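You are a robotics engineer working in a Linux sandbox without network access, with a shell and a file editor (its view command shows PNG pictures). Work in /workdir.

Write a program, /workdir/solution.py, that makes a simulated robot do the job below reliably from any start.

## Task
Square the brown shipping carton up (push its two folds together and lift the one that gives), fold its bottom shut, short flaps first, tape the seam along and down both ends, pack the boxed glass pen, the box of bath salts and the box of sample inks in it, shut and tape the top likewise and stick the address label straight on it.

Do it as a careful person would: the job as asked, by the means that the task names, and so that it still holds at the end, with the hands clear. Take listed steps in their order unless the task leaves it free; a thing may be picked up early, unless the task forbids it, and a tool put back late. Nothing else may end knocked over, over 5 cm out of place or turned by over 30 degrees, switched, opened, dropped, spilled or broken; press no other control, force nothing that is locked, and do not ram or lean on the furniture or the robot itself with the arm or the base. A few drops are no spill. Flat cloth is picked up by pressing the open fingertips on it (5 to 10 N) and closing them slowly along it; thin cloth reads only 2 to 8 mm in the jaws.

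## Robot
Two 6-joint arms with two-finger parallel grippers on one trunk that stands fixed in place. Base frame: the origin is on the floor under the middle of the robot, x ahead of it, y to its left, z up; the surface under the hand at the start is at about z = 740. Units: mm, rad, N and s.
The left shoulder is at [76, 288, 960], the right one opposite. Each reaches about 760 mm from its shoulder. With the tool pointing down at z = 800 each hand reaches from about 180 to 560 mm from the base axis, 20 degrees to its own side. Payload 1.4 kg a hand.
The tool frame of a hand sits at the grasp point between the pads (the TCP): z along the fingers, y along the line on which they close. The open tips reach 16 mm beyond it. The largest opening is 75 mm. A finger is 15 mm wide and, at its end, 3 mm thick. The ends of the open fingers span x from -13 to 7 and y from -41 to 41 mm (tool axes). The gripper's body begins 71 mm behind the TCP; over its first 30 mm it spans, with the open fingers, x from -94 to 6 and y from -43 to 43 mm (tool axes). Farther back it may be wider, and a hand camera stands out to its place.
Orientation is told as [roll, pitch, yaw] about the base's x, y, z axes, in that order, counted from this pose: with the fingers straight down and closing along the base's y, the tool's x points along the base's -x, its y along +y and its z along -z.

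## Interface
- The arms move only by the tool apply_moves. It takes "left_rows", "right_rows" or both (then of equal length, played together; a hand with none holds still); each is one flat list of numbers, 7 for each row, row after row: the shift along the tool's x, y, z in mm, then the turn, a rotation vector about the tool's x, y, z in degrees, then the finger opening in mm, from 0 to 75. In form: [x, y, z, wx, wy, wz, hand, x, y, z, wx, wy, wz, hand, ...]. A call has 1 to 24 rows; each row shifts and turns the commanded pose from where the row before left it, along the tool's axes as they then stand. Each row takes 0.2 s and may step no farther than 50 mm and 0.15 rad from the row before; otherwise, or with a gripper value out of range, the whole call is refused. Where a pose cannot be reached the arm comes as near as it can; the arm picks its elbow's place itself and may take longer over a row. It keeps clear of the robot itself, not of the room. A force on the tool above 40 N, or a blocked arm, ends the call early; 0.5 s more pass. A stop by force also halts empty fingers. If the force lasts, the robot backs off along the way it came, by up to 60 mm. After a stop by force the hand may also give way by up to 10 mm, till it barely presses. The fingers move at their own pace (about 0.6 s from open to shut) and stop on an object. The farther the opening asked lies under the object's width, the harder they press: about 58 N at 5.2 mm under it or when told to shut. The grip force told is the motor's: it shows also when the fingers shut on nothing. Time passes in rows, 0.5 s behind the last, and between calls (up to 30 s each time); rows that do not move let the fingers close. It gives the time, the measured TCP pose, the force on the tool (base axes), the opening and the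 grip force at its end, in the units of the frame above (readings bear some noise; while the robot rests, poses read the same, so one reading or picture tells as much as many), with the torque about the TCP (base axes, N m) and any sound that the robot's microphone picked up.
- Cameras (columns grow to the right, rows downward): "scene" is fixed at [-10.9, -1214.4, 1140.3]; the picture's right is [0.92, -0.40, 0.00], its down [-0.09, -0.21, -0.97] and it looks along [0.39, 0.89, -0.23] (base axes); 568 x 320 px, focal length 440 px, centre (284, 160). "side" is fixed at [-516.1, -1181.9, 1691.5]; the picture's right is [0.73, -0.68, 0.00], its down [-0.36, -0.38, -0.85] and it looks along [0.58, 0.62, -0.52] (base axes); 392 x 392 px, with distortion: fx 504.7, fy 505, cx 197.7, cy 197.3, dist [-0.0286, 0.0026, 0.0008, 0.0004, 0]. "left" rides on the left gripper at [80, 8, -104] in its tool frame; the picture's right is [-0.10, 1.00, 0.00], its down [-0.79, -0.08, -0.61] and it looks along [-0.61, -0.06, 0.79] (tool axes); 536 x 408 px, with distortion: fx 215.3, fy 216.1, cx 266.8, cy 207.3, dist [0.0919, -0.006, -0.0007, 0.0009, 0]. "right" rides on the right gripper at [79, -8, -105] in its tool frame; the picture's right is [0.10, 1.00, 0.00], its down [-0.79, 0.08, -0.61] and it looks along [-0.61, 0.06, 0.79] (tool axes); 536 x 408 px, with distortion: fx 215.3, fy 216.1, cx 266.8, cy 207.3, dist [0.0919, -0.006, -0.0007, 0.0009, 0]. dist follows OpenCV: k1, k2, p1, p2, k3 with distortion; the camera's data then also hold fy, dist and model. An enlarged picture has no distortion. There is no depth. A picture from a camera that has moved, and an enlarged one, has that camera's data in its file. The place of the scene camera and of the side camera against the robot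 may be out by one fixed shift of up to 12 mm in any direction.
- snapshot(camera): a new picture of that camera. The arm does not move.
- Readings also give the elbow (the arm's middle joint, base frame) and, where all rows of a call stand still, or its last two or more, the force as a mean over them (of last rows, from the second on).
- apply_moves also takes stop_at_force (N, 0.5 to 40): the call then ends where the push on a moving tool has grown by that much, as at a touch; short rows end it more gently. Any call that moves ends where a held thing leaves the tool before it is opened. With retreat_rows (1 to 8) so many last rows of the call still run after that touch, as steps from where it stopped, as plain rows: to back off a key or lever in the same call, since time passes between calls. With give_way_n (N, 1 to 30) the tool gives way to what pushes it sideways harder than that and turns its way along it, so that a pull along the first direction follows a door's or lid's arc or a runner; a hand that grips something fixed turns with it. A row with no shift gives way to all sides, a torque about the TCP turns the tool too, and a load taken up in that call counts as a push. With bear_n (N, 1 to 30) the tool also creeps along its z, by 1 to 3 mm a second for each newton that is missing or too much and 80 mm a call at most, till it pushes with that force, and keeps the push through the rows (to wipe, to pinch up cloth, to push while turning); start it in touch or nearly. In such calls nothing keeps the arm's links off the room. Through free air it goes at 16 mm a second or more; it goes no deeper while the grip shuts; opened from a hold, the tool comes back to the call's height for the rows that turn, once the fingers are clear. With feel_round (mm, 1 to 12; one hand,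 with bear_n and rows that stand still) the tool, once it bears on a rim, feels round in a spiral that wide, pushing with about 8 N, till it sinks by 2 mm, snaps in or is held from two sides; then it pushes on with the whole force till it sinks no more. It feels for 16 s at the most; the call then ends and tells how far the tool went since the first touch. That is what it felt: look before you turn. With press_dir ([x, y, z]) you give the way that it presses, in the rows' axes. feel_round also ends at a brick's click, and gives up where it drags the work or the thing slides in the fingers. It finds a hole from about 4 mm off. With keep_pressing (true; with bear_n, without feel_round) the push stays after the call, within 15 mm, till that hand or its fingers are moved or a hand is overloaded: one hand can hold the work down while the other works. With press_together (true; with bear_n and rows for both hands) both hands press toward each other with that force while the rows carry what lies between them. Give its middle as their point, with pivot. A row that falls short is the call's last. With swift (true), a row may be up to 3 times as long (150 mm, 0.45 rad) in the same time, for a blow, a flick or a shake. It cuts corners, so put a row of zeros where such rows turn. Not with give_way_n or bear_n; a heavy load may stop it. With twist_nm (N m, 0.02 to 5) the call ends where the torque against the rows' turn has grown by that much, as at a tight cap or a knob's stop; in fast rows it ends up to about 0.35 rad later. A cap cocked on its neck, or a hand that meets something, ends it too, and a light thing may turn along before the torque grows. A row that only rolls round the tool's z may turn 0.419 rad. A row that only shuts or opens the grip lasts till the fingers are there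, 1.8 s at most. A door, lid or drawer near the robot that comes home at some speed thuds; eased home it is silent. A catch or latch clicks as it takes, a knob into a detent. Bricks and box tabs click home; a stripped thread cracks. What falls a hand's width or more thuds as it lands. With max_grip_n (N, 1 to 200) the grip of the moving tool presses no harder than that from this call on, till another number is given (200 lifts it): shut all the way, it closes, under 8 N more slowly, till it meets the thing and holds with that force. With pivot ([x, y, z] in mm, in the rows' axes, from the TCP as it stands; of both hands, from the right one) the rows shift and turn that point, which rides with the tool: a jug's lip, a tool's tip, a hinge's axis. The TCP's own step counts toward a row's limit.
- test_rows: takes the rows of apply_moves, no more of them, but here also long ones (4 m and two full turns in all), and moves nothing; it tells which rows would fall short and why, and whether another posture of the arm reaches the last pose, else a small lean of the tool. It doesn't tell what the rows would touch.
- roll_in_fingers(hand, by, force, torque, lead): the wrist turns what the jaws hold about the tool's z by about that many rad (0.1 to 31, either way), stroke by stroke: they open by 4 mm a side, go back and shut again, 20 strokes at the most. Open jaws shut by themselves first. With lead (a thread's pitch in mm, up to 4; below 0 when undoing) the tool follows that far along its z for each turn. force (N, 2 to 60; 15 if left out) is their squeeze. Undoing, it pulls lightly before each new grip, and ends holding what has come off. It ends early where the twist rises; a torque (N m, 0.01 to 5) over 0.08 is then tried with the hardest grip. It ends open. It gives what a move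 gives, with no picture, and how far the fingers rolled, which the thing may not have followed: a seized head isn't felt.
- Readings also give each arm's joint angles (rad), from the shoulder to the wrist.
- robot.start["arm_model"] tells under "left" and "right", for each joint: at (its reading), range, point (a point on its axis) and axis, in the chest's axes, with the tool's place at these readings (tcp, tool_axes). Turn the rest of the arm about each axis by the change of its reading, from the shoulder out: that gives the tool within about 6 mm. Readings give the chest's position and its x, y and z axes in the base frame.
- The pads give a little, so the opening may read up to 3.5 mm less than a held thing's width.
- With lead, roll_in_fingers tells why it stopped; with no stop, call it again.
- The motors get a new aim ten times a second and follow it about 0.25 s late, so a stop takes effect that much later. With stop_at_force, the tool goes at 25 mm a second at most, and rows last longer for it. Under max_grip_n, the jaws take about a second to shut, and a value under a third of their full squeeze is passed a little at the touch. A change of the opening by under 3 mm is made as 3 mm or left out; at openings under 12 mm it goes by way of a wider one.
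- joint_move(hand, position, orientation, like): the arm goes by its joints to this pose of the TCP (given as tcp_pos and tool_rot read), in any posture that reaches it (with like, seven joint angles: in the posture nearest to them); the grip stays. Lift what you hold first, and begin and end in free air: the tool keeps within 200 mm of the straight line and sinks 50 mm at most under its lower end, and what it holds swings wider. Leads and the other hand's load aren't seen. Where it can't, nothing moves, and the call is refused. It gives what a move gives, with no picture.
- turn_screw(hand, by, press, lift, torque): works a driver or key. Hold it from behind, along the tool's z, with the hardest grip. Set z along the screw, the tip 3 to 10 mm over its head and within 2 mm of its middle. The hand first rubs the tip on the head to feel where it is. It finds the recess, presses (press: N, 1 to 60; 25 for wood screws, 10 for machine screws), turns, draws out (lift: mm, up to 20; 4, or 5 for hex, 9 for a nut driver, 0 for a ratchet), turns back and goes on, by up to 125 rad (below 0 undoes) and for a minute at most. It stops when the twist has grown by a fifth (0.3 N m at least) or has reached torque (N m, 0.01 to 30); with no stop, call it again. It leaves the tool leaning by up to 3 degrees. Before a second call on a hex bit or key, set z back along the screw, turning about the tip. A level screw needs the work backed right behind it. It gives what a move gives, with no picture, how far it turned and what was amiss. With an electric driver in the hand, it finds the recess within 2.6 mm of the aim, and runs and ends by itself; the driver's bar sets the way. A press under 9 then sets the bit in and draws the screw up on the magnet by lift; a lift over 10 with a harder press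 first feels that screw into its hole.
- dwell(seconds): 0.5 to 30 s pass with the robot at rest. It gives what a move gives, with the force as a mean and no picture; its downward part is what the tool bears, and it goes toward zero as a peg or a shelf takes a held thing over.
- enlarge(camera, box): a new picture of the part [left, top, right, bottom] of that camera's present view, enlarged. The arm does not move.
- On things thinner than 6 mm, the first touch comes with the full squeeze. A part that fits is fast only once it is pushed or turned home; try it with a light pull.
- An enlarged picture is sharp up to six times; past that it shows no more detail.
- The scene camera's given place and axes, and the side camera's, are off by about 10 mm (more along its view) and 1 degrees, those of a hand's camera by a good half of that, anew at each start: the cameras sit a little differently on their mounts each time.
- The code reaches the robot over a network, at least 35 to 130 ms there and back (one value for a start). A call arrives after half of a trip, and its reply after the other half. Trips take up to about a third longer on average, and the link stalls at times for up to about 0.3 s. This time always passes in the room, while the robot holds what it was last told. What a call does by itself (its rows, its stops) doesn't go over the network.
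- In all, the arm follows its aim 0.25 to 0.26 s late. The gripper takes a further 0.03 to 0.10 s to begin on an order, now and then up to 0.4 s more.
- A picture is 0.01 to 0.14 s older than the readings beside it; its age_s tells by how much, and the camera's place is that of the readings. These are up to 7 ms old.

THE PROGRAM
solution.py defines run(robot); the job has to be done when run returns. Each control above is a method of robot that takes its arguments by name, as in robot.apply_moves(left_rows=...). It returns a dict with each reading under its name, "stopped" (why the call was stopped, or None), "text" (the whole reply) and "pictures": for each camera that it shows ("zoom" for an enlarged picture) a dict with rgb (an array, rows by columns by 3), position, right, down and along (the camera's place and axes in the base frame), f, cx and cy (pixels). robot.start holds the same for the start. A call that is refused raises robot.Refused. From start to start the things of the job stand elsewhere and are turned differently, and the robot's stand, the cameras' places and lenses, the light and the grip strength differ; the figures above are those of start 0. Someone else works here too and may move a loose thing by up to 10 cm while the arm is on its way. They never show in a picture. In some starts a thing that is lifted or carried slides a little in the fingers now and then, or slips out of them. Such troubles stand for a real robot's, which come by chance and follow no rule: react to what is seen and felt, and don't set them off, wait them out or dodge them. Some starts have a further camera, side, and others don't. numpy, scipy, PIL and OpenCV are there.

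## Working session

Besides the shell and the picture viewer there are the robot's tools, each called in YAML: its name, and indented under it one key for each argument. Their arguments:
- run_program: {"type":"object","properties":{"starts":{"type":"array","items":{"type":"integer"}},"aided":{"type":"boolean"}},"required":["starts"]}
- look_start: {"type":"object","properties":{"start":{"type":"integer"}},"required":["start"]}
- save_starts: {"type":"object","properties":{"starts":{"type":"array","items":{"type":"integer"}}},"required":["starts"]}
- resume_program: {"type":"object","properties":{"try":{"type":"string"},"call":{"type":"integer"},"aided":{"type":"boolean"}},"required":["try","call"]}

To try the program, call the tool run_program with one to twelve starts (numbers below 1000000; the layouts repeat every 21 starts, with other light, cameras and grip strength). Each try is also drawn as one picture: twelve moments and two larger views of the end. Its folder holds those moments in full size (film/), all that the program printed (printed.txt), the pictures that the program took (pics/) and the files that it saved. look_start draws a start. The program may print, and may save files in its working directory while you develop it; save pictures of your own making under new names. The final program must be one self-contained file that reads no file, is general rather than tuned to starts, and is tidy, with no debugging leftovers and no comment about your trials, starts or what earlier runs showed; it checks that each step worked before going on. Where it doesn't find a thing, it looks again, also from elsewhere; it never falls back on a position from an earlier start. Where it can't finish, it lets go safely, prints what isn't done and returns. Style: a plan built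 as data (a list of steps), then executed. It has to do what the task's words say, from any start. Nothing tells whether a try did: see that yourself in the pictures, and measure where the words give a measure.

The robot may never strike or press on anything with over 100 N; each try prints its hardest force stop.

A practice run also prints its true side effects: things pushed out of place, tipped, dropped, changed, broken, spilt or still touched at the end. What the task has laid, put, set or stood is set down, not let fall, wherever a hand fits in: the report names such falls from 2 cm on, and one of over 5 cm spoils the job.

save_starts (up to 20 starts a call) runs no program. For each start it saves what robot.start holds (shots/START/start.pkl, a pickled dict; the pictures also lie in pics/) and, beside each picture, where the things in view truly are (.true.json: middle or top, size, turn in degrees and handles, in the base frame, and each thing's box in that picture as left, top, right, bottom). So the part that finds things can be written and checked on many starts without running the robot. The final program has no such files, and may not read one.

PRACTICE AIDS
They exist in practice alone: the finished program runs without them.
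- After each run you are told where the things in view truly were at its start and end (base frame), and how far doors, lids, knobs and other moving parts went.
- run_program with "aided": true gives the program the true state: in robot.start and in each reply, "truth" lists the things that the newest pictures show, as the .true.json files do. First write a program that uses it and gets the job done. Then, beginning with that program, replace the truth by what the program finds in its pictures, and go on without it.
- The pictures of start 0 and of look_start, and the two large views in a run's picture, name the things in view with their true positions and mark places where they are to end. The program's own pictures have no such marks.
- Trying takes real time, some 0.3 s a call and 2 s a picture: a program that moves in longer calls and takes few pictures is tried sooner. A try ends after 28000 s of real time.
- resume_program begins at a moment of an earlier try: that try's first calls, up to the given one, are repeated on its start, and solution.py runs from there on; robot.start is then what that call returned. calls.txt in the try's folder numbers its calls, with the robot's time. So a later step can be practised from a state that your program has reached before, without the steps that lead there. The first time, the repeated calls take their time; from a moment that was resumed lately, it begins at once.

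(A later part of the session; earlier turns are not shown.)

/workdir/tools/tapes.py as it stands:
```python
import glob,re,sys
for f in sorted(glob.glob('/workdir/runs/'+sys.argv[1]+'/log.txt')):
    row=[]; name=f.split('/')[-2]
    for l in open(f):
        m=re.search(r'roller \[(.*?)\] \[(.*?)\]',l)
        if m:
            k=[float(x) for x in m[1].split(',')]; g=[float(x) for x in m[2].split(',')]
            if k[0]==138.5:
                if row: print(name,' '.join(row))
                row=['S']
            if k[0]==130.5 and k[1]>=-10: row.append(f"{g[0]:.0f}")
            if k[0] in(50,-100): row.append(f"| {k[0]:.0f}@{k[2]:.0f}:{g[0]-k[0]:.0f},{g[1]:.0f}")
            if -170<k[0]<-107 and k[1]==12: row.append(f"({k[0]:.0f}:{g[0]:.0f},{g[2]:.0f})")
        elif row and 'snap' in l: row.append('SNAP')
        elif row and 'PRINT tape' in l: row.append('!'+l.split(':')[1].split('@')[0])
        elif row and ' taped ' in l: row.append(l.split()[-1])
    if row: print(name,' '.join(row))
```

run_program:
  starts: [26,27,28,30,31,33]
  aided: true

```text
start 26: the program ran to its end; ended at 1552 s after 957 calls; force stops 0; side effects: none; picture: runs/087_start26/film.png
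truly, at the start (base frame, mm): brown shipping carton middle [441.0, -193.0, 742.0], turned -90.0 degrees; boxed glass pen middle [455.0, 187.0, 756.0], turned 81.0 degrees; brown shipping carton inside top [391.0, -193.0, 818.0], turned -90.0 degrees; box of bath salts middle [607.0, 89.0, 760.0], turned 140.0 degrees; box of sample inks middle [484.0, -17.0, 762.0], turned 144.0 degrees; address label middle [646.0, -72.0, 815.0], turned -80.0 degrees; brown shipping carton front bottom flap middle [347.0, -193.0, 742.0], turned to 0.0 degrees (shut 90.0, open 0.0); brown shipping carton left bottom flap middle [351.0, -153.0, 748.0], turned to 0.0 degrees (shut 90.0, open 0.0); brown shipping carton left wall middle [441.0, -153.0, 748.0], turned to 2.0 degrees (shut 90.0, open 0.0); brown shipping carton back bottom flap middle [346.0, -343.0, 751.0], turned to 0.0 degrees (shut 90.0, open 0.0); brown shipping carton back wall middle [440.0, -343.0, 751.0], turned to 178.0 degrees (shut 90.0, open 0.0); brown shipping carton right bottom flap middle [350.0, -383.0, 744.0], turned to -0.0 degrees (shut 90.0, open 0.0); brown shipping carton right wall middle [440.0, -383.0, 744.0], turned to 2.0 degrees (shut 90.0, open 0.0); brown shipping carton left top flap middle [531.0, -153.0, 748.0], turned to 0.0 degrees (shut 90.0, open 0.0); brown shipping carton front top flap middle [534.0, -194.0, 742.0], turned to 0.0 degrees (shut 90.0, open 0.0); brown shipping carton back top flap middle [534.0, -343.0, 751.0], turned to 0.0 degrees (shut 90.0, open 0.0)
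truly, at the end (base frame, mm): brown shipping carton middle [507.0, -113.0, 797.0], turned -48.0 degrees; boxed glass pen middle [487.0, -131.0, 764.0], turned -50.0 degrees; brown shipping carton inside top [450.0, -164.0, 748.0], turned -48.0 degrees; box of bath salts middle [437.0, -174.0, 767.0], turned -49.0 degrees; box of sample inks middle [432.0, -175.0, 810.0], turned -139.0 degrees; address label middle [428.0, -180.0, 855.0], turned -137.0 degrees; brown shipping carton back top flap middle [421.0, -189.0, 853.0], turned to 90.2 degrees (shut 90.0, open 0.0); brown shipping carton back wall middle [392.0, -215.0, 797.0], turned to 89.5 degrees (shut 90.0, open 0.0); brown shipping carton right top flap middle [503.0, -222.0, 849.0], turned to 89.9 degrees (shut 90.0, open 0.0); brown shipping carton left top flap middle [397.0, -106.0, 849.0], turned to 89.9 degrees (shut 90.0, open 0.0); brown shipping carton right wall middle [528.0, -250.0, 797.0], turned to 90.5 degrees (shut 90.0, open 0.0); brown shipping carton front top flap middle [479.0, -138.0, 853.0], turned to 89.9 degrees (shut 90.0, open 0.0); brown shipping carton back bottom flap middle [421.0, -189.0, 742.0], turned to 90.0 degrees (shut 90.0, open 0.0); brown shipping carton right bottom flap middle [503.0, -222.0, 745.0], turned to 89.7 degrees (shut 90.0, open 0.0); brown shipping carton left wall middle [372.0, -77.0, 797.0], turned to 90.5 degrees (shut 90.0, open 0.0); brown shipping carton left bottom flap middle [397.0, -106.0, 745.0], turned to 89.7 degrees (shut 90.0, open 0.0)
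truly, parts that move: brown shipping carton front bottom flap turns from 90 (shut) to 0 (open) degrees: 0 at the start, 0 to 90.4 on the way, 90 at the end; brown shipping carton left bottom flap turns from 90 (shut) to 0 (open) degrees: 0 at the start, 0 to 143.6 on the way, 89.7 at the end; brown shipping carton left wall turns from 90 (shut) to 0 (open) degrees: 2 at the start, 2 to 135 on the way, 90.5 at the end; brown shipping carton back bottom flap turns from 90 (shut) to 0 (open) degrees: 0 at the start, 0 to 90 on the way, 90 at the end; brown shipping carton back wall turns from 90 (shut) to 0 (open) degrees: 178 at the start, 45 to 178 on the way, 89.5 at the end; brown shipping carton right bottom flap turns from 90 (shut) to 0 (open) degrees: -0 at the start, -0 to 150.7 on the way, 89.7 at the end; brown shipping carton right wall turns from 90 (shut) to 0 (open) degrees: 2 at the start, 2 to 135 on the way, 90.5 at the end; brown shipping carton left top flap turns from 90 (shut) to 0 (open) degrees: 0 at the start, 0 to 148 on the way, 89.9 at the end
Done.

start 27: the program ran to its end; ended at 1587 s after 978 calls; force stops 0; side effects: none; picture: runs/087_start27/film.png
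truly, at the start (base frame, mm): brown shipping carton middle [481.0, -117.0, 742.0], turned -86.0 degrees; boxed glass pen middle [393.0, 162.0, 756.0], turned -112.0 degrees; brown shipping carton inside top [432.0, -120.0, 818.0], turned -86.0 degrees; box of bath salts middle [511.0, 323.0, 760.0], turned -104.0 degrees; box of sample inks middle [547.0, 114.0, 762.0], turned -52.0 degrees; address label middle [663.0, 167.0, 815.0], turned -115.0 degrees; brown shipping carton left bottom flap middle [389.0, -83.0, 748.0], turned to 0.0 degrees (shut 90.0, open 0.0); brown shipping carton front bottom flap middle [388.0, -123.0, 742.0], turned to 0.0 degrees (shut 90.0, open 0.0); brown shipping carton left wall middle [479.0, -77.0, 748.0], turned to 2.0 degrees (shut 90.0, open 0.0); brown shipping carton back bottom flap middle [398.0, -273.0, 751.0], turned to 0.0 degrees (shut 90.0, open 0.0); brown shipping carton right bottom flap middle [405.0, -313.0, 744.0], turned to -0.0 degrees (shut 90.0, open 0.0); brown shipping carton back wall middle [492.0, -267.0, 751.0], turned to 178.0 degrees (shut 90.0, open 0.0); brown shipping carton left top flap middle [568.0, -71.0, 748.0], turned to 0.0 degrees (shut 90.0, open 0.0); brown shipping carton front top flap middle [575.0, -111.0, 742.0], turned to 0.0 degrees (shut 90.0, open 0.0); brown shipping carton right wall middle [495.0, -307.0, 744.0], turned to 2.0 degrees (shut 90.0, open 0.0); brown shipping carton back top flap middle [585.0, -260.0, 751.0], turned to 0.0 degrees (shut 90.0, open 0.0)
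truly, at the end (base frame, mm): brown shipping carton middle [496.0, -127.0, 797.0], turned -53.0 degrees; boxed glass pen middle [474.0, -147.0, 764.0], turned -53.0 degrees; brown shipping carton inside top [435.0, -174.0, 748.0], turned -53.0 degrees; box of bath salts middle [425.0, -187.0, 767.0], turned -53.0 degrees; box of sample inks middle [421.0, -189.0, 810.0], turned 37.0 degrees; address label middle [404.0, -190.0, 855.0], turned -143.0 degrees; brown shipping carton back top flap middle [406.0, -200.0, 853.0], turned to 90.3 degrees (shut 90.0, open 0.0); brown shipping carton back wall middle [376.0, -224.0, 797.0], turned to 91.4 degrees (shut 90.0, open 0.0); brown shipping carton right top flap middle [483.0, -238.0, 848.0], turned to 91.6 degrees (shut 90.0, open 0.0); brown shipping carton right wall middle [507.0, -268.0, 797.0], turned to 88.6 degrees (shut 90.0, open 0.0); brown shipping carton left top flap middle [389.0, -112.0, 848.0], turned to 91.6 degrees (shut 90.0, open 0.0); brown shipping carton front top flap middle [465.0, -150.0, 853.0], turned to 90.3 degrees (shut 90.0, open 0.0); brown shipping carton back bottom flap middle [406.0, -200.0, 742.0], turned to 90.0 degrees (shut 90.0, open 0.0); brown shipping carton left wall middle [365.0, -83.0, 797.0], turned to 88.6 degrees (shut 90.0, open 0.0); brown shipping carton left bottom flap middle [389.0, -112.0, 745.0], turned to 89.7 degrees (shut 90.0, open 0.0); brown shipping carton front bottom flap middle [465.0, -150.0, 742.0], turned to 90.0 degrees (shut 90.0, open 0.0)
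truly, parts that move: brown shipping carton left bottom flap turns from 90 (shut) to 0 (open) degrees: 0 at the start, 0 to 147.7 on the way, 89.7 at the end; brown shipping carton front bottom flap turns from 90 (shut) to 0 (open) degrees: 0 at the start, 0 to 90.3 on the way, 90 at the end; brown shipping carton left wall turns from 90 (shut) to 0 (open) degrees: 2 at the start, 2 to 135 on the way, 88.6 at the end; brown shipping carton back bottom flap turns from 90 (shut) to 0 (open) degrees: 0 at the start, -0.1 to 90.3 on the way, 90 at the end; brown shipping carton right bottom flap turns from 90 (shut) to 0 (open) degrees: -0 at the start, -0 to 150.5 on the way, 89.7 at the end; brown shipping carton back wall turns from 90 (shut) to 0 (open) degrees: 178 at the start, 45 to 178 on the way, 91.4 at the end; brown shipping carton left top flap turns from 90 (shut) to 0 (open) degrees: 0 at the start, -0.9 to 151.1 on the way, 91.6 at the end; brown shipping carton front top flap turns from 90 (shut) to 0 (open) degrees: 0 at the start, 0 to 90.4 on the way, 90.3 at the end
push the carton's folds together: the fingertips have slipped off the carton
Done.

start 28: the program ran to its end; ended at 1756 s after 1122 calls; force stops 0; side effects: none; picture: runs/087_start28/film.png
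truly, at the start (base frame, mm): brown shipping carton middle [513.0, -252.0, 742.0], turned -68.0 degrees; boxed glass pen middle [379.0, 36.0, 756.0], turned -112.0 degrees; brown shipping carton inside top [467.0, -270.0, 818.0], turned -68.0 degrees; box of bath salts middle [510.0, -34.0, 760.0], turned 12.0 degrees; box of sample inks middle [633.0, 122.0, 762.0], turned 91.0 degrees; address label middle [616.0, -28.0, 815.0], turned -89.0 degrees; brown shipping carton left bottom flap middle [414.0, -249.0, 748.0], turned to 0.0 degrees (shut 90.0, open 0.0); brown shipping carton front bottom flap middle [426.0, -287.0, 742.0], turned to 0.0 degrees (shut 90.0, open 0.0); brown shipping carton left wall middle [498.0, -214.0, 748.0], turned to 2.0 degrees (shut 90.0, open 0.0); brown shipping carton back bottom flap middle [483.0, -426.0, 751.0], turned to 0.0 degrees (shut 90.0, open 0.0); brown shipping carton right bottom flap middle [502.0, -462.0, 744.0], turned to -0.0 degrees (shut 90.0, open 0.0); brown shipping carton back wall middle [570.0, -390.0, 751.0], turned to 178.0 degrees (shut 90.0, open 0.0); brown shipping carton left top flap middle [581.0, -180.0, 748.0], turned to 0.0 degrees (shut 90.0, open 0.0); brown shipping carton front top flap middle [600.0, -216.0, 742.0], turned to 0.0 degrees (shut 90.0, open 0.0); label feeder middle [642.0, -27.0, 777.0], turned -89.0 degrees
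truly, at the end (base frame, mm): brown shipping carton middle [501.0, -121.0, 797.0], turned -52.0 degrees; boxed glass pen middle [480.0, -142.0, 764.0], turned 126.0 degrees; brown shipping carton inside top [441.0, -168.0, 748.0], turned -52.0 degrees; box of bath salts middle [428.0, -185.0, 767.0], turned 128.0 degrees; box of sample inks middle [427.0, -181.0, 810.0], turned -143.0 degrees; address label middle [416.0, -187.0, 855.0], turned -142.0 degrees; brown shipping carton back top flap middle [414.0, -197.0, 853.0], turned to 90.2 degrees (shut 90.0, open 0.0); brown shipping carton back wall middle [384.0, -221.0, 797.0], turned to 92.6 degrees (shut 90.0, open 0.0); brown shipping carton right top flap middle [490.0, -234.0, 849.0], turned to 90.2 degrees (shut 90.0, open 0.0); brown shipping carton right wall middle [515.0, -263.0, 797.0], turned to 87.4 degrees (shut 90.0, open 0.0); brown shipping carton left top flap middle [396.0, -108.0, 849.0], turned to 89.9 degrees (shut 90.0, open 0.0); brown shipping carton front top flap middle [471.0, -145.0, 853.0], turned to 90.2 degrees (shut 90.0, open 0.0); brown shipping carton back bottom flap middle [414.0, -197.0, 742.0], turned to 90.0 degrees (shut 90.0, open 0.0); brown shipping carton right bottom flap middle [490.0, -234.0, 745.0], turned to 89.7 degrees (shut 90.0, open 0.0); brown shipping carton left wall middle [371.0, -79.0, 797.0], turned to 87.4 degrees (shut 90.0, open 0.0); brown shipping carton left bottom flap middle [396.0, -108.0, 745.0], turned to 89.7 degrees (shut 90.0, open 0.0)
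truly, parts that move: brown shipping carton left bottom flap turns from 90 (shut) to 0 (open) degrees: 0 at the start, 0 to 149.5 on the way, 89.7 at the end; brown shipping carton front bottom flap turns from 90 (shut) to 0 (open) degrees: 0 at the start, -0.6 to 90.3 on the way, 90 at the end; brown shipping carton left wall turns from 90 (shut) to 0 (open) degrees: 2 at the start, 2 to 135 on the way, 87.4 at the end; brown shipping carton back bottom flap turns from 90 (shut) to 0 (open) degrees: 0 at the start, -0.7 to 90.3 on the way, 90 at the end; brown shipping carton right bottom flap turns from 90 (shut) to 0 (open) degrees: -0 at the start, -0 to 146.2 on the way, 89.7 at the end; brown shipping carton back wall turns from 90 (shut) to 0 (open) degrees: 178 at the start, 45 to 178 on the way, 92.6 at the end; brown shipping carton left top flap turns from 90 (shut) to 0 (open) degrees: 0 at the start, 0 to 146.4 on the way, 89.9 at the end; brown shipping carton front top flap turns from 90 (shut) to 0 (open) degrees: 0 at the start, -0.6 to 90.3 on the way, 90.2 at the end
move the goods out of the way: the hand has missed the inks
move the goods out of the way: the hand has missed the inks
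Done.

start 30: the program ran to its end; ended at 1877 s after 1172 calls; force stops 0; side effects: none; picture: runs/087_start30/film.png
truly, at the start (base frame, mm): brown shipping carton middle [539.0, -157.0, 742.0], turned -101.0 degrees; boxed glass pen middle [524.0, 248.0, 756.0], turned -74.0 degrees; brown shipping carton inside top [490.0, -148.0, 818.0], turned -101.0 degrees; box of bath salts middle [692.0, 233.0, 760.0], turned -124.0 degrees; box of sample inks middle [594.0, 64.0, 762.0], turned -59.0 degrees; address label middle [718.0, 73.0, 815.0], turned -112.0 degrees; brown shipping carton front bottom flap middle [447.0, -140.0, 742.0], turned to 0.0 degrees (shut 90.0, open 0.0); brown shipping carton left bottom flap middle [458.0, -101.0, 748.0], turned to 0.0 degrees (shut 90.0, open 0.0); brown shipping carton back bottom flap middle [419.0, -287.0, 751.0], turned to 0.0 degrees (shut 90.0, open 0.0); brown shipping carton right bottom flap middle [415.0, -327.0, 744.0], turned to -0.0 degrees (shut 90.0, open 0.0); brown shipping carton left wall middle [546.0, -118.0, 748.0], turned to 2.0 degrees (shut 90.0, open 0.0); brown shipping carton back wall middle [511.0, -304.0, 751.0], turned to 178.0 degrees (shut 90.0, open 0.0); brown shipping carton right wall middle [504.0, -344.0, 744.0], turned to 2.0 degrees (shut 90.0, open 0.0); brown shipping carton front top flap middle [631.0, -174.0, 742.0], turned to 0.0 degrees (shut 90.0, open 0.0); brown shipping carton left top flap middle [635.0, -134.0, 748.0], turned to 0.0 degrees (shut 90.0, open 0.0); brown shipping carton back top flap middle [603.0, -322.0, 751.0], turned to 0.0 degrees (shut 90.0, open 0.0)
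truly, at the end (base frame, mm): brown shipping carton middle [533.0, -110.0, 797.0], turned -50.0 degrees; boxed glass pen middle [512.0, -133.0, 764.0], turned -50.0 degrees; brown shipping carton inside top [475.0, -160.0, 748.0], turned -50.0 degrees; box of bath salts middle [465.0, -174.0, 767.0], turned 131.0 degrees; box of sample inks middle [460.0, -175.0, 810.0], turned -140.0 degrees; address label middle [450.0, -177.0, 855.0], turned -141.0 degrees; brown shipping carton back top flap middle [448.0, -188.0, 853.0], turned to 90.2 degrees (shut 90.0, open 0.0); brown shipping carton back wall middle [419.0, -213.0, 797.0], turned to 91.8 degrees (shut 90.0, open 0.0); brown shipping carton right top flap middle [526.0, -222.0, 848.0], turned to 91.7 degrees (shut 90.0, open 0.0); brown shipping carton left top flap middle [426.0, -101.0, 849.0], turned to 89.9 degrees (shut 90.0, open 0.0); brown shipping carton right wall middle [551.0, -251.0, 797.0], turned to 88.2 degrees (shut 90.0, open 0.0); brown shipping carton back bottom flap middle [448.0, -188.0, 742.0], turned to 90.0 degrees (shut 90.0, open 0.0); brown shipping carton front top flap middle [504.0, -135.0, 853.0], turned to 90.2 degrees (shut 90.0, open 0.0); brown shipping carton right bottom flap middle [526.0, -222.0, 745.0], turned to 89.7 degrees (shut 90.0, open 0.0); brown shipping carton left wall middle [400.0, -72.0, 797.0], turned to 88.2 degrees (shut 90.0, open 0.0); brown shipping carton left bottom flap middle [426.0, -101.0, 745.0], turned to 89.7 degrees (shut 90.0, open 0.0)
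truly, parts that move: brown shipping carton front bottom flap turns from 90 (shut) to 0 (open) degrees: 0 at the start, 0 to 90.4 on the way, 90 at the end; brown shipping carton left bottom flap turns from 90 (shut) to 0 (open) degrees: 0 at the start, 0 to 150.1 on the way, 89.7 at the end; brown shipping carton back bottom flap turns from 90 (shut) to 0 (open) degrees: 0 at the start, 0 to 90.3 on the way, 90 at the end; brown shipping carton right bottom flap turns from 90 (shut) to 0 (open) degrees: -0 at the start, -0 to 145.8 on the way, 89.7 at the end; brown shipping carton left wall turns from 90 (shut) to 0 (open) degrees: 2 at the start, 2 to 135 on the way, 88.2 at the end; brown shipping carton back wall turns from 90 (shut) to 0 (open) degrees: 178 at the start, 45 to 178 on the way, 91.8 at the end; brown shipping carton right wall turns from 90 (shut) to 0 (open) degrees: 2 at the start, 2 to 135 on the way, 88.2 at the end; brown shipping carton front top flap turns from 90 (shut) to 0 (open) degrees: 0 at the start, -3.6 to 90.3 on the way, 90.2 at the end
tape the bottom: a move has been stopped short
Done.

start 31: the program ran to its end; ended at 1740 s after 1037 calls; force stops 0; side effects: none; picture: runs/087_start31/film.png
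truly, at the start (base frame, mm): boxed glass pen middle [239.0, 122.0, 756.0], turned -89.0 degrees; brown shipping carton inside top [326.0, -211.0, 818.0], turned -72.0 degrees; box of bath salts middle [382.0, 143.0, 760.0], turned 139.0 degrees; box of sample inks middle [345.0, -2.0, 762.0], turned -133.0 degrees; address label middle [510.0, 115.0, 815.0], turned -110.0 degrees; brown shipping carton left wall middle [360.0, -158.0, 748.0], turned to 2.0 degrees (shut 90.0, open 0.0); brown shipping carton left bottom flap middle [275.0, -185.0, 748.0], turned to 0.0 degrees (shut 90.0, open 0.0); brown shipping carton front bottom flap middle [283.0, -225.0, 742.0], turned to 0.0 degrees (shut 90.0, open 0.0); brown shipping carton left top flap middle [446.0, -130.0, 748.0], turned to 0.0 degrees (shut 90.0, open 0.0); brown shipping carton front top flap middle [462.0, -167.0, 742.0], turned to 0.0 degrees (shut 90.0, open 0.0); brown shipping carton back wall middle [419.0, -339.0, 751.0], turned to 178.0 degrees (shut 90.0, open 0.0); brown shipping carton back bottom flap middle [329.0, -367.0, 751.0], turned to 0.0 degrees (shut 90.0, open 0.0); brown shipping carton right wall middle [431.0, -377.0, 744.0], turned to 2.0 degrees (shut 90.0, open 0.0); brown shipping carton right bottom flap middle [345.0, -404.0, 744.0], turned to -0.0 degrees (shut 90.0, open 0.0); brown shipping carton back top flap middle [508.0, -310.0, 751.0], turned to 0.0 degrees (shut 90.0, open 0.0); red tape gun middle [453.0, -532.0, 769.0], turned 10.0 degrees
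truly, at the end (base frame, mm): brown shipping carton middle [520.0, -114.0, 797.0], turned -51.0 degrees; boxed glass pen middle [493.0, -131.0, 764.0], turned 128.0 degrees; brown shipping carton inside top [460.0, -163.0, 748.0], turned -51.0 degrees; box of bath salts middle [450.0, -172.0, 767.0], turned -51.0 degrees; box of sample inks middle [446.0, -174.0, 810.0], turned -142.0 degrees; address label middle [434.0, -177.0, 855.0], turned -140.0 degrees; brown shipping carton back top flap middle [430.0, -187.0, 853.0], turned to 90.2 degrees (shut 90.0, open 0.0); brown shipping carton back wall middle [400.0, -211.0, 797.0], turned to 89.7 degrees (shut 90.0, open 0.0); brown shipping carton right top flap middle [510.0, -223.0, 849.0], turned to 89.9 degrees (shut 90.0, open 0.0); red tape gun middle [443.0, -535.0, 769.0], turned 10.0 degrees; brown shipping carton left top flap middle [410.0, -102.0, 849.0], turned to 89.9 degrees (shut 90.0, open 0.0); brown shipping carton right wall middle [534.0, -253.0, 797.0], turned to 90.3 degrees (shut 90.0, open 0.0); brown shipping carton front top flap middle [490.0, -138.0, 853.0], turned to 90.2 degrees (shut 90.0, open 0.0); brown shipping carton back bottom flap middle [430.0, -187.0, 742.0], turned to 90.0 degrees (shut 90.0, open 0.0); label feeder middle [535.0, 106.0, 777.0], turned -110.0 degrees; brown shipping carton right bottom flap middle [510.0, -223.0, 745.0], turned to 89.7 degrees (shut 90.0, open 0.0)
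truly, parts that move: brown shipping carton left wall turns from 90 (shut) to 0 (open) degrees: 2 at the start, 2 to 135 on the way, 90.3 at the end; brown shipping carton left bottom flap turns from 90 (shut) to 0 (open) degrees: 0 at the start, 0 to 142.3 on the way, 89.7 at the end; brown shipping carton front bottom flap turns from 90 (shut) to 0 (open) degrees: 0 at the start, 0 to 90.3 on the way, 90 at the end; brown shipping carton left top flap turns from 90 (shut) to 0 (open) degrees: 0 at the start, 0 to 145.5 on the way, 89.9 at the end; brown shipping carton front top flap turns from 90 (shut) to 0 (open) degrees: 0 at the start, -0.2 to 90.3 on the way, 90.2 at the end; brown shipping carton back wall turns from 90 (shut) to 0 (open) degrees: 178 at the start, 45 to 178 on the way, 89.7 at the end; brown shipping carton back bottom flap turns from 90 (shut) to 0 (open) degrees: 0 at the start, 0 to 90.3 on the way, 90 at the end; brown shipping carton right wall turns from 90 (shut) to 0 (open) degrees: 2 at the start, 2 to 135 on the way, 90.3 at the end
pack the bath salts: a hand has lost what it held
Done.

start 33: the program ran to its end; ended at 1735 s after 1074 calls; force stops 0; side effects: none; picture: runs/087_start33/film.png
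truly, at the start (base frame, mm): boxed glass pen middle [276.0, 72.0, 756.0], turned 97.0 degrees; brown shipping carton inside top [445.0, -204.0, 818.0], turned -93.0 degrees; box of bath salts middle [398.0, 168.0, 760.0], turned 151.0 degrees; box of sample inks middle [358.0, -44.0, 762.0], turned -83.0 degrees; address label middle [593.0, 19.0, 815.0], turned -90.0 degrees; brown shipping carton back bottom flap middle [392.0, -351.0, 751.0], turned to 0.0 degrees (shut 90.0, open 0.0); brown shipping carton right bottom flap middle [394.0, -391.0, 744.0], turned to -0.0 degrees (shut 90.0, open 0.0); brown shipping carton front bottom flap middle [400.0, -201.0, 742.0], turned to 0.0 degrees (shut 90.0, open 0.0); brown shipping carton back wall middle [486.0, -356.0, 751.0], turned to 178.0 degrees (shut 90.0, open 0.0); brown shipping carton left bottom flap middle [407.0, -162.0, 748.0], turned to 0.0 degrees (shut 90.0, open 0.0); brown shipping carton right wall middle [484.0, -397.0, 744.0], turned to 2.0 degrees (shut 90.0, open 0.0); brown shipping carton left wall middle [496.0, -167.0, 748.0], turned to 2.0 degrees (shut 90.0, open 0.0); brown shipping carton back top flap middle [580.0, -362.0, 751.0], turned to 0.0 degrees (shut 90.0, open 0.0); brown shipping carton right top flap middle [573.0, -401.0, 744.0], turned to -0.0 degrees (shut 90.0, open 0.0); brown shipping carton front top flap middle [588.0, -212.0, 742.0], turned to 0.0 degrees (shut 90.0, open 0.0); brown shipping carton left top flap middle [586.0, -172.0, 748.0], turned to 0.0 degrees (shut 90.0, open 0.0)
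truly, at the end (base frame, mm): brown shipping carton middle [508.0, -121.0, 797.0], turned -53.0 degrees; boxed glass pen middle [488.0, -144.0, 764.0], turned -56.0 degrees; brown shipping carton inside top [447.0, -167.0, 748.0], turned -53.0 degrees; box of bath salts middle [437.0, -182.0, 767.0], turned -53.0 degrees; box of sample inks middle [434.0, -184.0, 810.0], turned 37.0 degrees; address label middle [419.0, -184.0, 855.0], turned -144.0 degrees; brown shipping carton back top flap middle [420.0, -195.0, 853.0], turned to 90.2 degrees (shut 90.0, open 0.0); brown shipping carton back wall middle [390.0, -218.0, 797.0], turned to 92.3 degrees (shut 90.0, open 0.0); brown shipping carton right top flap middle [495.0, -233.0, 849.0], turned to 89.9 degrees (shut 90.0, open 0.0); brown shipping carton right wall middle [520.0, -263.0, 797.0], turned to 87.7 degrees (shut 90.0, open 0.0); brown shipping carton left top flap middle [402.0, -106.0, 849.0], turned to 90.0 degrees (shut 90.0, open 0.0); brown shipping carton front top flap middle [478.0, -144.0, 853.0], turned to 90.2 degrees (shut 90.0, open 0.0); brown shipping carton back bottom flap middle [420.0, -195.0, 742.0], turned to 90.0 degrees (shut 90.0, open 0.0); brown shipping carton left wall middle [378.0, -77.0, 797.0], turned to 87.7 degrees (shut 90.0, open 0.0); brown shipping carton left bottom flap middle [402.0, -106.0, 745.0], turned to 89.7 degrees (shut 90.0, open 0.0); brown shipping carton front bottom flap middle [478.0, -144.0, 742.0], turned to 90.0 degrees (shut 90.0, open 0.0)
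truly, parts that move: brown shipping carton back bottom flap turns from 90 (shut) to 0 (open) degrees: 0 at the start, 0 to 90.3 on the way, 90 at the end; brown shipping carton right bottom flap turns from 90 (shut) to 0 (open) degrees: -0 at the start, -0 to 138.7 on the way, 89.7 at the end; brown shipping carton front bottom flap turns from 90 (shut) to 0 (open) degrees: 0 at the start, 0 to 90.3 on the way, 90 at the end; brown shipping carton back wall turns from 90 (shut) to 0 (open) degrees: 178 at the start, 45 to 178 on the way, 92.3 at the end; brown shipping carton left bottom flap turns from 90 (shut) to 0 (open) degrees: 0 at the start, 0 to 150.2 on the way, 89.7 at the end; brown shipping carton right wall turns from 90 (shut) to 0 (open) degrees: 2 at the start, 2 to 135 on the way, 87.7 at the end; brown shipping carton left wall turns from 90 (shut) to 0 (open) degrees: 2 at the start, 2 to 135 on the way, 87.7 at the end; brown shipping carton back top flap turns from 90 (shut) to 0 (open) degrees: 0 at the start, 0 to 90.3 on the way, 90.2 at the end
pack the bath salts: a hand has lost what it held
Done.
```

```bash
cd /workdir; for r in runs/087_*; do echo "== $r"; grep -h "PRINT\|BAD\|AID\|IMPATIENT\|FAILED\|leant\|taped\|reach" $r/log.txt | cut -c1-220; done; python3 tools/tapes.py '087_*'; for r in runs/08[67]_*; do echo -n "$(basename $r) "; grep -h "  true\|STEP" $r/log.txt | sed -n '/STEP 7/,$p' | sed -e 's/.*STEP \([0-9]*\).*/|\1/' -e 's/.* c\([0-9.]*\) .*/\1/' | tr '\n' ' '; echo; done
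```

```text
== runs/087_start26
421 747s   taped True
848 1394s   taped True
957 1552s PRINT Done.
== runs/087_start27
177 315s PRINT push the carton's folds together: the fingertips have slipped off the carton @ open_up>bend>bend
462 787s   taped True
872 1420s   taped True
978 1587s PRINT Done.
== runs/087_start28
70 158s PRINT move the goods out of the way: the hand has missed the inks @ clear_goods>move_goods>move>take
93 181s PRINT move the goods out of the way: the hand has missed the inks @ clear_goods>move_goods>move>take
500 832s   taped True
572 978s   relook 0 pen [336.4 276.5] 90 err [57.1 -3.6 -0.2] -0.4 tilt 0 BAD
941 1491s   taped False
1022 1609s   taped True
1122 1756s PRINT Done.
== runs/087_start30
461 792s   >>  ['right hand out of reach, approached as far as the arm can: row 1 (row 1: the arm would meet the other arm; short by 5.0 mm and 0.0 rad)']
461 792s PRINT tape the bottom: a move has been stopped short @ tape>tape><genexpr>>roll>straight
489 838s   true [408.1, 169.9, 6.9] up-1.00 c88.3 [53,88,53,90] [1,-1,0,1] BAD
489 838s   AID
620 1037s   taped True
1072 1715s   taped True
1172 1877s PRINT Done.
== runs/087_start31
438 782s   taped True
599 1079s PRINT pack the bath salts: a hand has lost what it held @ pack>move_goods>move>take>straight>play
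933 1566s   taped True
1037 1740s PRINT Done.
== runs/087_start33
436 771s   taped True
556 977s PRINT pack the bath salts: a hand has lost what it held @ pack>move_goods>move>take>straight>play
966 1572s   taped True
1074 1735s PRINT Done.
087_start26 S 121 113 | 50@70:-5,-2 | -100@40:-10,4 (-108:-133,4) (-113:-141,-7) SNAP True
087_start26 S 128 120 76 | 50@70:-5,1 | -100@40:-9,7 (-108:-130,-1) SNAP True
087_start27 S 124 122 77 | 50@70:-8,-1 | -100@40:-8,6 (-108:-132,-5) SNAP True
087_start27 S 128 124 82 | 50@70:-6,0 | -100@40:-8,6 (-108:-129,-2) SNAP True
087_start28 S 126 125 116 | 50@70:-4,-2 | -100@40:-8,4 (-108:-131,-0) SNAP True
087_start28 S 126 121 83 | 50@70:-6,0 | -100@40:-8,6 (-108:-132,-3) SNAP False
087_start28 S 126 122 92 | 50@70:-6,0 | -100@40:-8,5 (-108:-130,-2) SNAP True
087_start30 S 119 119 | 50@60:23,-30 SNAP | -100@30:-15,-4 ! a move has been stopped short 
087_start30 S 126 126 111 | 50@70:-6,-0 | -100@40:-9,3 (-108:-133,-7) SNAP True
087_start30 S 124 123 110 | 50@70:-4,-1 | -100@40:-8,4 (-108:-132,0) SNAP True
087_start31 S 128 125 114 | 50@70:-5,1 | -100@40:-9,6 (-108:-135,0) SNAP True
087_start31 S 125 118 | 50@70:-7,-2 | -100@40:-9,5 (-108:-131,-5) SNAP True
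087_start33 S 120 115 | 50@60:-6,0 | -100@30:-3,0 (-108:-115,13) (-113:-119,14) (-118:-137,5) (-123:-146,-7) SNAP True
087_start33 S 129 121 77 | 50@70:-7,-3 | -100@40:-10,4 (-108:-132,-3) SNAP True
086_start24 |7 2.0 2.0 71.5 |8 92.6 |9 91.3 |10 91.1 |11 92.2 90.5 |12 90.4 |13 90.4 90.4 90.4 |14 |15 90.4 |16 90.4 |17 90.4 90.4 |18 90.4 90.4 |19 90.4 |20 90.4 |21 |22 |23 
086_start25 |7 73.7 |8 92.6 |9 91.9 |10 91.4 |11 92.4 90.7 |12 89.9 |13 89.9 89.9 89.8 |14 |15 89.8 |16 89.8 |17 89.8 89.8 |18 89.8 89.8 |19 89.8 |20 89.8 |21 |22 |23 
086_start38 |7 72.6 |8 92.6 |9 94.7 |10 90.3 90.2 |11 92.4 91.4 |12 90.9 90.9 90.9 90.9 |13 90.9 90.9 90.9 90.9 |14 90.9 |15 90.9 |16 90.9 |17 90.9 90.9 |18 90.9 90.9 |19 90.9 |20 90.9 90.9 |21 |22 |23 
086_start39 |7 73.7 |8 92.6 |9 92.2 |10 91.5 |11 92.4 91.2 |12 90.7 |13 90.7 90.7 90.7 |14 |15 90.7 |16 90.7 |17 90.7 90.7 |18 90.7 90.6 |19 90.6 |20 90.6 |21 |22 |23 
086_start40 |7 72.5 |8 92.6 |9 93.0 |10 92.1 |11 92.4 90.9 |12 90.7 |13 90.6 90.6 90.6 90.6 |14 90.6 90.6 |15 90.6 |16 90.6 |17 90.6 90.6 |18 90.6 90.6 |19 90.6 |20 90.6 |21 |22 |23 
086_start56 |7 73.3 |8 92.6 |9 91.6 |10 91.4 |11 92.2 90.0 |12 90.0 |13 90.0 90.0 89.9 |14 89.9 |15 89.9 |16 89.9 |17 89.9 89.9 |18 89.9 89.9 |19 89.9 |20 89.9 |21 |22 |23 
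087_start26 |7 72.0 |8 92.6 |9 92.5 |10 91.0 |11 91.5 90.7 |12 90.5 |13 90.5 90.5 90.5 |14 |15 90.5 |16 90.5 |17 90.5 90.5 |18 90.5 90.5 |19 90.5 |20 90.5 |21 |22 |23 
087_start27 |7 2.0 2.0 2.0 2.0 2.0 72.1 |8 92.6 |9 88.3 |10 88.3 |11 90.0 88.8 |12 88.6 |13 88.6 88.6 88.6 |14 |15 88.6 |16 88.6 |17 88.6 88.6 |18 88.6 88.6 |19 88.6 |20 88.6 |21 |22 |23 
087_start28 |7 2.0 2.0 73.4 |8 92.6 |9 91.9 |10 87.5 87.4 |11 87.6 87.4 |12 87.4 87.5 |13 87.5 87.5 87.5 |14 87.5 |15 87.5 |16 87.5 |17 87.5 87.5 |18 87.4 87.4 |19 87.4 87.4 87.4 |20 87.4 |21 |22 |23 
087_start30 |7 74.0 |8 92.6 |9 92.6 |10 91.4 |11 91.5 88.4 |12 88.2 88.2 88.3 88.1 88.1 88.2 |13 88.2 88.2 88.2 |14 |15 88.2 |16 88.2 |17 88.2 88.2 |18 88.2 88.2 |19 88.2 |20 88.2 |21 |22 |23 
087_start31 |7 71.4 |8 92.6 |9 91.0 |10 90.9 |11 90.9 90.5 |12 90.4 |13 90.4 90.4 90.4 |14 90.4 90.4 |15 90.4 |16 90.4 |17 90.4 90.3 |18 90.3 90.3 |19 90.3 |20 90.3 |21 |22 |23 
087_start33 |7 72.4 |8 92.6 |9 92.2 |10 90.8 |11 92.4 87.7 |12 87.8 |13 87.8 87.7 87.7 |14 |15 87.7 |16 87.7 |17 87.7 87.7 |18 87.7 87.7 87.7 87.7 |19 87.7 87.7 |20 87.7 |21 |22 |23 
```

```bash
cd /workdir; sed -n '1,/def plan_tumble/p' src/handling.py
```

```text
# ----------------------------------------------------------------------------------------------------------------------
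# Handling the carton with the fingertips
# ----------------------------------------------------------------------------------------------------------------------


def downward_turns(count, rolls):
    """Orientations of a tool, spread evenly from straight down to a little above level."""
    k = np.arange(count) + 0.5
    heights, bearings = -1 + 1.15 * k / count, k * np.pi * (3 - np.sqrt(5))
    ways = np.column_stack([np.sqrt(1 - heights ** 2) * np.cos(bearings), np.sqrt(1 - heights ** 2) * np.sin(bearings), heights])
    return np.array([axes(way, Z) @ rot(Z, roll) for way in ways for roll in np.arange(rolls) * 360 / rolls])


COARSE_TURNS, FINE_TURNS = downward_turns(90, 16), downward_turns(220, 16)
RISE = 20                                                         # how far over their middles the upright carton's walls are clamped
STEEPEST = 13                                                     # fingertips that point down farther slide on an upright wall
LEVEL_TURNS = np.array([axes(rot(Z, swing) @ rot(X, -pitch) @ Y, Z) @ rot(Z, roll)
                        for pitch in (8, STEEPEST) for swing in range(-44, 17, 4) for roll in range(0, 360, 20)])
TABLE_TOP = Box(pose(), [0, -2000, 0], [2000, 2000, TABLE])


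def touching(point, normal, turns):
    """For each orientation, the tool's pose with which the fingertips touch a surface at this point."""
    depth = (-(normal @ turns) @ TIP_CORNERS.T).max(axis=-1)
    return poses_of(point + depth[..., None] * normal - turns @ TIP, turns)


def fingertip_layers(points, normals, lean, weight=1.0, turns=FINE_TURNS, steady=True):
    """The poses with which closed fingertips may touch each of these points, leaning by so much at most, and their costs.

    A steady hand keeps its orientation."""
    leans = np.degrees(np.arccos(-normals @ turns[:, :, 2].T))
    allowed = leans < lean
    useful = allowed.all(axis=0) if steady else allowed.any(axis=0)
    return dict(layers=[touching(point, normal, turns[useful]) for point, normal in zip(points, normals)],
                costs=np.where(allowed, weight * (leans / 60) ** 2, np.inf)[:, useful], links=steady or None)


def paired_turns(rolls, leans):
    """Orientations with which both open fingertips touch a face that looks along y, and which may follow which."""
    turns = np.array([rot(Y, roll) @ axes(-Y, X) @ rot(Y, lean) for roll in rolls for lean in leans])
    roll, lean = np.divmod(np.arange(len(turns)), len(leans))
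    return turns, (roll[:, None] == roll) & (np.abs(lean[:, None] - lean) <= 2), np.tile(leans, len(rolls))


Carry = namedtuple("Carry", "ways grips pushes end")
Bend = namedtuple("Bend", "ways bed phases")
Press = namedtuple("Press", "ways stages tracks pushes braces", defaults=[{}])
Fold = namedtuple("Fold", "press wall_of angles")
Creasing = namedtuple("Creasing", "last place radii moments")
Touch = namedtuple("Touch", "tip tilt force opening", defaults=[0 * Z, 0])
Hold = namedtuple("Hold", "corner left right")
Phase = namedtuple("Phase", "holds settle wait", defaults=[False, 0])

DRAGS = [(lean, [x, y, 9], [190, -y, 12.5]) for lean in (30, 40) for x, y in ((-40, 0), (-80, 0), (-80, -40), (-80, 40))]
SET = 0.6                                                         # the share of a bend that a crease keeps
CREASINGS = {SHORT_WALLS: Creasing(148, 0, ([0, 90, 148], [62, 56, 38]), ([17, 60, 90, 150], [350, 370, 260, 170])),
             LONG_WALLS: Creasing(90, -20, ([0, 90], [60, 54]), ([14, 25, 55, 70, 90], [350, 430, 430, 340, 260]))}


def row_at(rows, place):
    """What lies at a place between rows."""
    k = min(int(place), len(rows) - 2)
    return (k + 1 - place) * np.array(rows[k]) + (place - k) * np.array(rows[k + 1])


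def inward_and_up(normal):
    """The direction into a surface, and the part of the upward one that lies in it."""
    normal = unit(normal)
    return np.array([-normal, Z - normal[2] * normal])


def stroke(creasing, start):
    """Rows of a flap's angle, the fingertips' distance from its crease and their force, for folding it on from an angle."""
    angles = np.linspace(start, creasing.last, 2 + int((creasing.last - start) / 18))
    radii, moments = np.interp(angles, *creasing.radii), np.interp(angles, *creasing.moments)
    return np.column_stack([angles, radii, moments * np.minimum((angles - start) / (15 + 0.4 * start), 1) / radii])


def at_folds(corner, share=1.0, left_off=(0, 0, 0), right_off=(0, 0, 0)):
    """The left fingertips on the table at the left fold, and the right ones pushing the right fold toward them."""
    sine, cosine, beyond = np.sin(np.radians(corner)), np.cos(np.radians(corner)), max(corner - 90, 0)
    fold = np.array([LENGTH / 2 + WIDTH * cosine + BOARD * sine + 5 - beyond / 15, 0, WIDTH * sine - 3.2 + beyond / 10])
    force = share * np.interp(corner, [5, 8, 12, 20, 30, 45, 60, 90], [24, 22, 19, 14, 10, 7, 5, 4])
    push, down = force * unit(fold + LENGTH / 2 * X), (2 + 0.15 * force) * (not np.any(left_off))
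    return Hold(corner, Touch(np.add([-117, 0, 1], left_off), np.interp(corner, [60, 100], [45, 57]), push * [1, 1, 0] - down * Z),
                Touch(fold + right_off, np.interp(corner, [0, 30, 80, 110], [0, -10, -10, 8]), -push))


def astride(corner, along=0.0, down=0.0, right_off=(0, 0, 0), left_off=(0, 0, 0), opening=32):
    """The right fingers astride the raised fold, one on the upper wall and one on the right wall; the left ones at the left fold."""
    tilt, slope = np.interp(corner, [104, 136], [-30, -10]), np.radians(max(corner, 60))
    half = rot(Y, -tilt) @ X * opening / 2
    fold = LENGTH / 2 * X + rot(Y, -corner) @ X * WIDTH + BOARD * np.array([1 / np.tan(slope / 2), 0, 2])
    on_wall = fold + 2 * half[2] * np.array([1 / np.tan(slope), 0, 1])
    return Hold(corner, at_folds(max(corner, 100), 0.7, left_off).left,
                Touch(on_wall - half + right_off, tilt, np.array([-along, 0, -down]), opening))


ASIDE = (-115, 0, 170)


def raising(corner):
    """The phases that push the two folds together until the walls lean past upright, and let them spring back."""
    def beyond(*angles):
        return [at_folds(max(angle, corner)) for angle in angles]
    return [Phase([at_folds(corner, 0, (-18, 0, 40), (15, 0, 48)), at_folds(corner, 0, (-7, 0, 0.5), (10, 0, 0))], settle=True),
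            Phase([at_folds(corner, 0)] + beyond(2, 5, 8, 13)),
            Phase(beyond(19, 24, 30, 42, 54)),
            Phase(beyond(66, 78, 90, 100, 108, 116), wait=12),
            Phase([at_folds(104, 0), at_folds(90, 0), at_folds(76, 0), at_folds(62, 0, (-12, 0, 3), (12, 0, 0)),
                   at_folds(62, 0, (-24, 0, 45), (17, 0, 50))])]


def overbending(corner, wait=15):
    """The phases that take the walls from their resting angle to their stop, from where they spring back square."""
    return [Phase([astride(corner, right_off=(12, 0, 34)), astride(corner, right_off=(11, 0, 6))], settle=True),
            Phase([astride(corner, 0, 1, (9, 0, 0)), astride(corner, 1, 1.5), astride((corner + 90) / 2, 3, 2.5), astride(90, 3.5, 3),
                   astride(102, 3.5, 4), astride(114, 1, 7.5)]),
            Phase([astride(114, 0.5, 7.5, left_off=off) for off in ((-26, 0, 10), (-62, 0, 60), ASIDE)]),
            Phase([astride(angle, 0, 7, left_off=ASIDE) for angle in (121, 128, 136)], wait=wait),
            Phase([astride(angle, 0, down, (4, 0, 0), ASIDE) for angle, down in ((125, 4), (114, 3), (102, 2), (90, 1))]
                  + [astride(90, 0, 0, off, ASIDE) for off in ((10, 0, 6), (14, 0, 36))])]


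class Handling:
    """What the two hands do with the carton."""

    def __init__(self, rig):
        self.rig, self.carton, self.guesses, self.bent = rig, None, [], []

    def place_carton(self, carton):
        self.carton = carton
        self.rig.obstacles["carton"] = carton.boxes()

    def expect(self, carton, *alternatives, bent=()):
        """Notes what the carton should be like after the next action, what else it may be like, and which flaps are bent."""
        self.guesses, self.bent = [carton, self.carton, *alternatives], bent

    def has_room(self, stages, margin=3.0):
        """Whether the carton keeps clear of all other things in these stages."""
        outlines = [np.vstack([box.skeleton() for box in stage.boxes()]) for stage in stages]
        points = np.vstack(outlines + [outline * [1, 1, 0] + Z * (TABLE + height)
                                       for outline, stage in zip(outlines, stages) if stage.corner < 100 for height in (15, 74)])
        return all(box.distance(points).min() > margin - self.rig.squeeze for box in self.rig.besides("carton"))

    def go_to(self, ways, grips=None):
        """Takes the hands through free air to where their ways begin."""
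        self.rig.fingers(grips or dict.fromkeys(ways, 0))
        self.rig.gather({arm: way.qs[0] for arm, way in ways.items()})
        self.rig.settle(*ways, within=1.2)
        self.note("arrived")

    def plan_touches(self, tracks, stages, leans, away=((20, 0), (20, 0)), **limits):
        """Ways for the closed fingertips along rows of points and normals, leaning by so much at most.

        They begin and end away from the surface: off it and above it by the first of these pairs, and by the others in turn."""
        rows = [0, *range(len(stages)), *[-1] * (len(away) - 1)]
        offs, heights = np.array([away[0], *[(0, 0)] * len(stages), *away[1:]]).T
        wishes, touched = {}, [[TABLE_TOP, *stages[row].boxes()] for row in rows]
        for arm, track in tracks.items():
            points, normals = np.array(track)[rows].swapaxes(0, 1)
            points = points + offs[:, None] * normals + np.outer(heights, Z)
            lean = np.broadcast_to(leans[arm], len(stages))[rows, None]
            wishes[arm] = dict(**fingertip_layers(points, normals, lean, **limits), grip=0, ignore=("carton", "table"), room=4, touched=touched)
        return self.rig.plan_both(wishes)

    def plan_slide(self, carton, goal):
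        """How two fingertips drag the flat carton to another site, or None."""
        stages = [carton] + [carton.copy(frame) for frame in line([carton.frame, goal.frame], 40, 8)]
        for lean, *spots in DRAGS if self.has_room(stages[2:] + stages[-1:]) else ():
            tracks = {arm: np.array([apply(bed_of(stage), spot) for stage in stages]) for arm, spot in zip(self.rig.arms, spots)}
            ways = self.plan_touches({arm: [(point, Z) for point in track] for arm, track in tracks.items()}, stages, dict.fromkeys(tracks, lean))
            if ways:
                return Carry(ways, None, {arm: unit(track[-1] - track[0] + 1e-6) for arm, track in tracks.items()}, stages[-1])
        return None

    def slide(self, plan):
        rig, ways = self.rig, plan.ways
        self.expect(plan.end)
        self.go_to(ways)
        rig.straight({arm: way.poses[[1, 1]] for arm, way in ways.items()}, {arm: [0 * Z, -5 * Z] for arm in ways}, rows=3)
        rig.straight({arm: way.poses[2:-1] for arm, way in ways.items()}, {arm: 1.7 * plan.pushes[arm] - 5 * Z for arm in ways}, step=10)
        self.place_carton(plan.end)
        rig.straight({arm: way.poses[-2:] for arm, way in ways.items()}, rows=3)

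    def plan_bending(self, carton, phases):
        """How both hands' closed fingertips go through the holds of these phases on the lying carton, or None."""
        def hand(touch, pitch):
            turned = bed[:3, :3] @ rot(X, pitch) @ axes(rot(Y, -touch.tilt) @ -Z, -Y)
            return pose(apply(bed, touch.tip) - turned @ TIP, turned)
        bed, holds, pitches = bed_of(carton), [hold for phase in phases for hold in phase.holds], np.arange(-24, 49, 12)
        stages = [lying_carton(bed, hold.corner) for hold in holds]
        ways = self.has_room(stages[::2]) and self.rig.plan_both({
            arm: dict(layers=[[hand(getattr(hold, arm.name), pitch) for pitch in pitches] for hold in holds], costs=(pitches / 40) ** 2,
                      links=np.abs(pitches[:, None] - pitches) <= 12, grip=getattr(holds[0], arm.name).opening, ignore=("carton", "table"), room=2,
                      touched=[[TABLE_TOP, *stage.boxes()] for stage in stages])
            for arm in self.rig.arms})
        return Bend(ways, bed, phases) if ways else None

    def bend(self, plan):
        """Takes the fingertips through the phases, and checks that the carton keeps up with them."""
        rig, (ways, bed, phases), done = self.rig, plan, 0
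        self.expect(*(lying_carton(bed, corner) for corner in (phases[-1].holds[-1].corner + 3, 78, 48, 32, 16)))
        self.go_to(ways, {arm: getattr(phases[0].holds[0], arm.name).opening for arm in ways})
        for phase in phases:
            part, done = slice(done, done + len(phase.holds)), done + len(phase.holds)
            thrusts = {arm: [bed[:3, :3] @ getattr(hold, arm.name).force for hold in phase.holds] for arm in ways}
            rig.straight({arm: way.poses[part] for arm, way in ways.items()}, thrusts, rows=4)
            self.place_carton(lying_carton(bed, phase.holds[-1].corner))
            self.note("bent", phase.holds[-1].corner)
            if phase.settle:
                rig.settle(rig.right, within=0.6)
            if max(gap(arm.tool, arm.target)[0] for arm in ways) > 28:
                raise Trouble("the fingertips have slipped off the carton")
            if phase.wait:
                rig.call("dwell", seconds=phase.wait)

    def plan_tumble(self, carton, goal):
```

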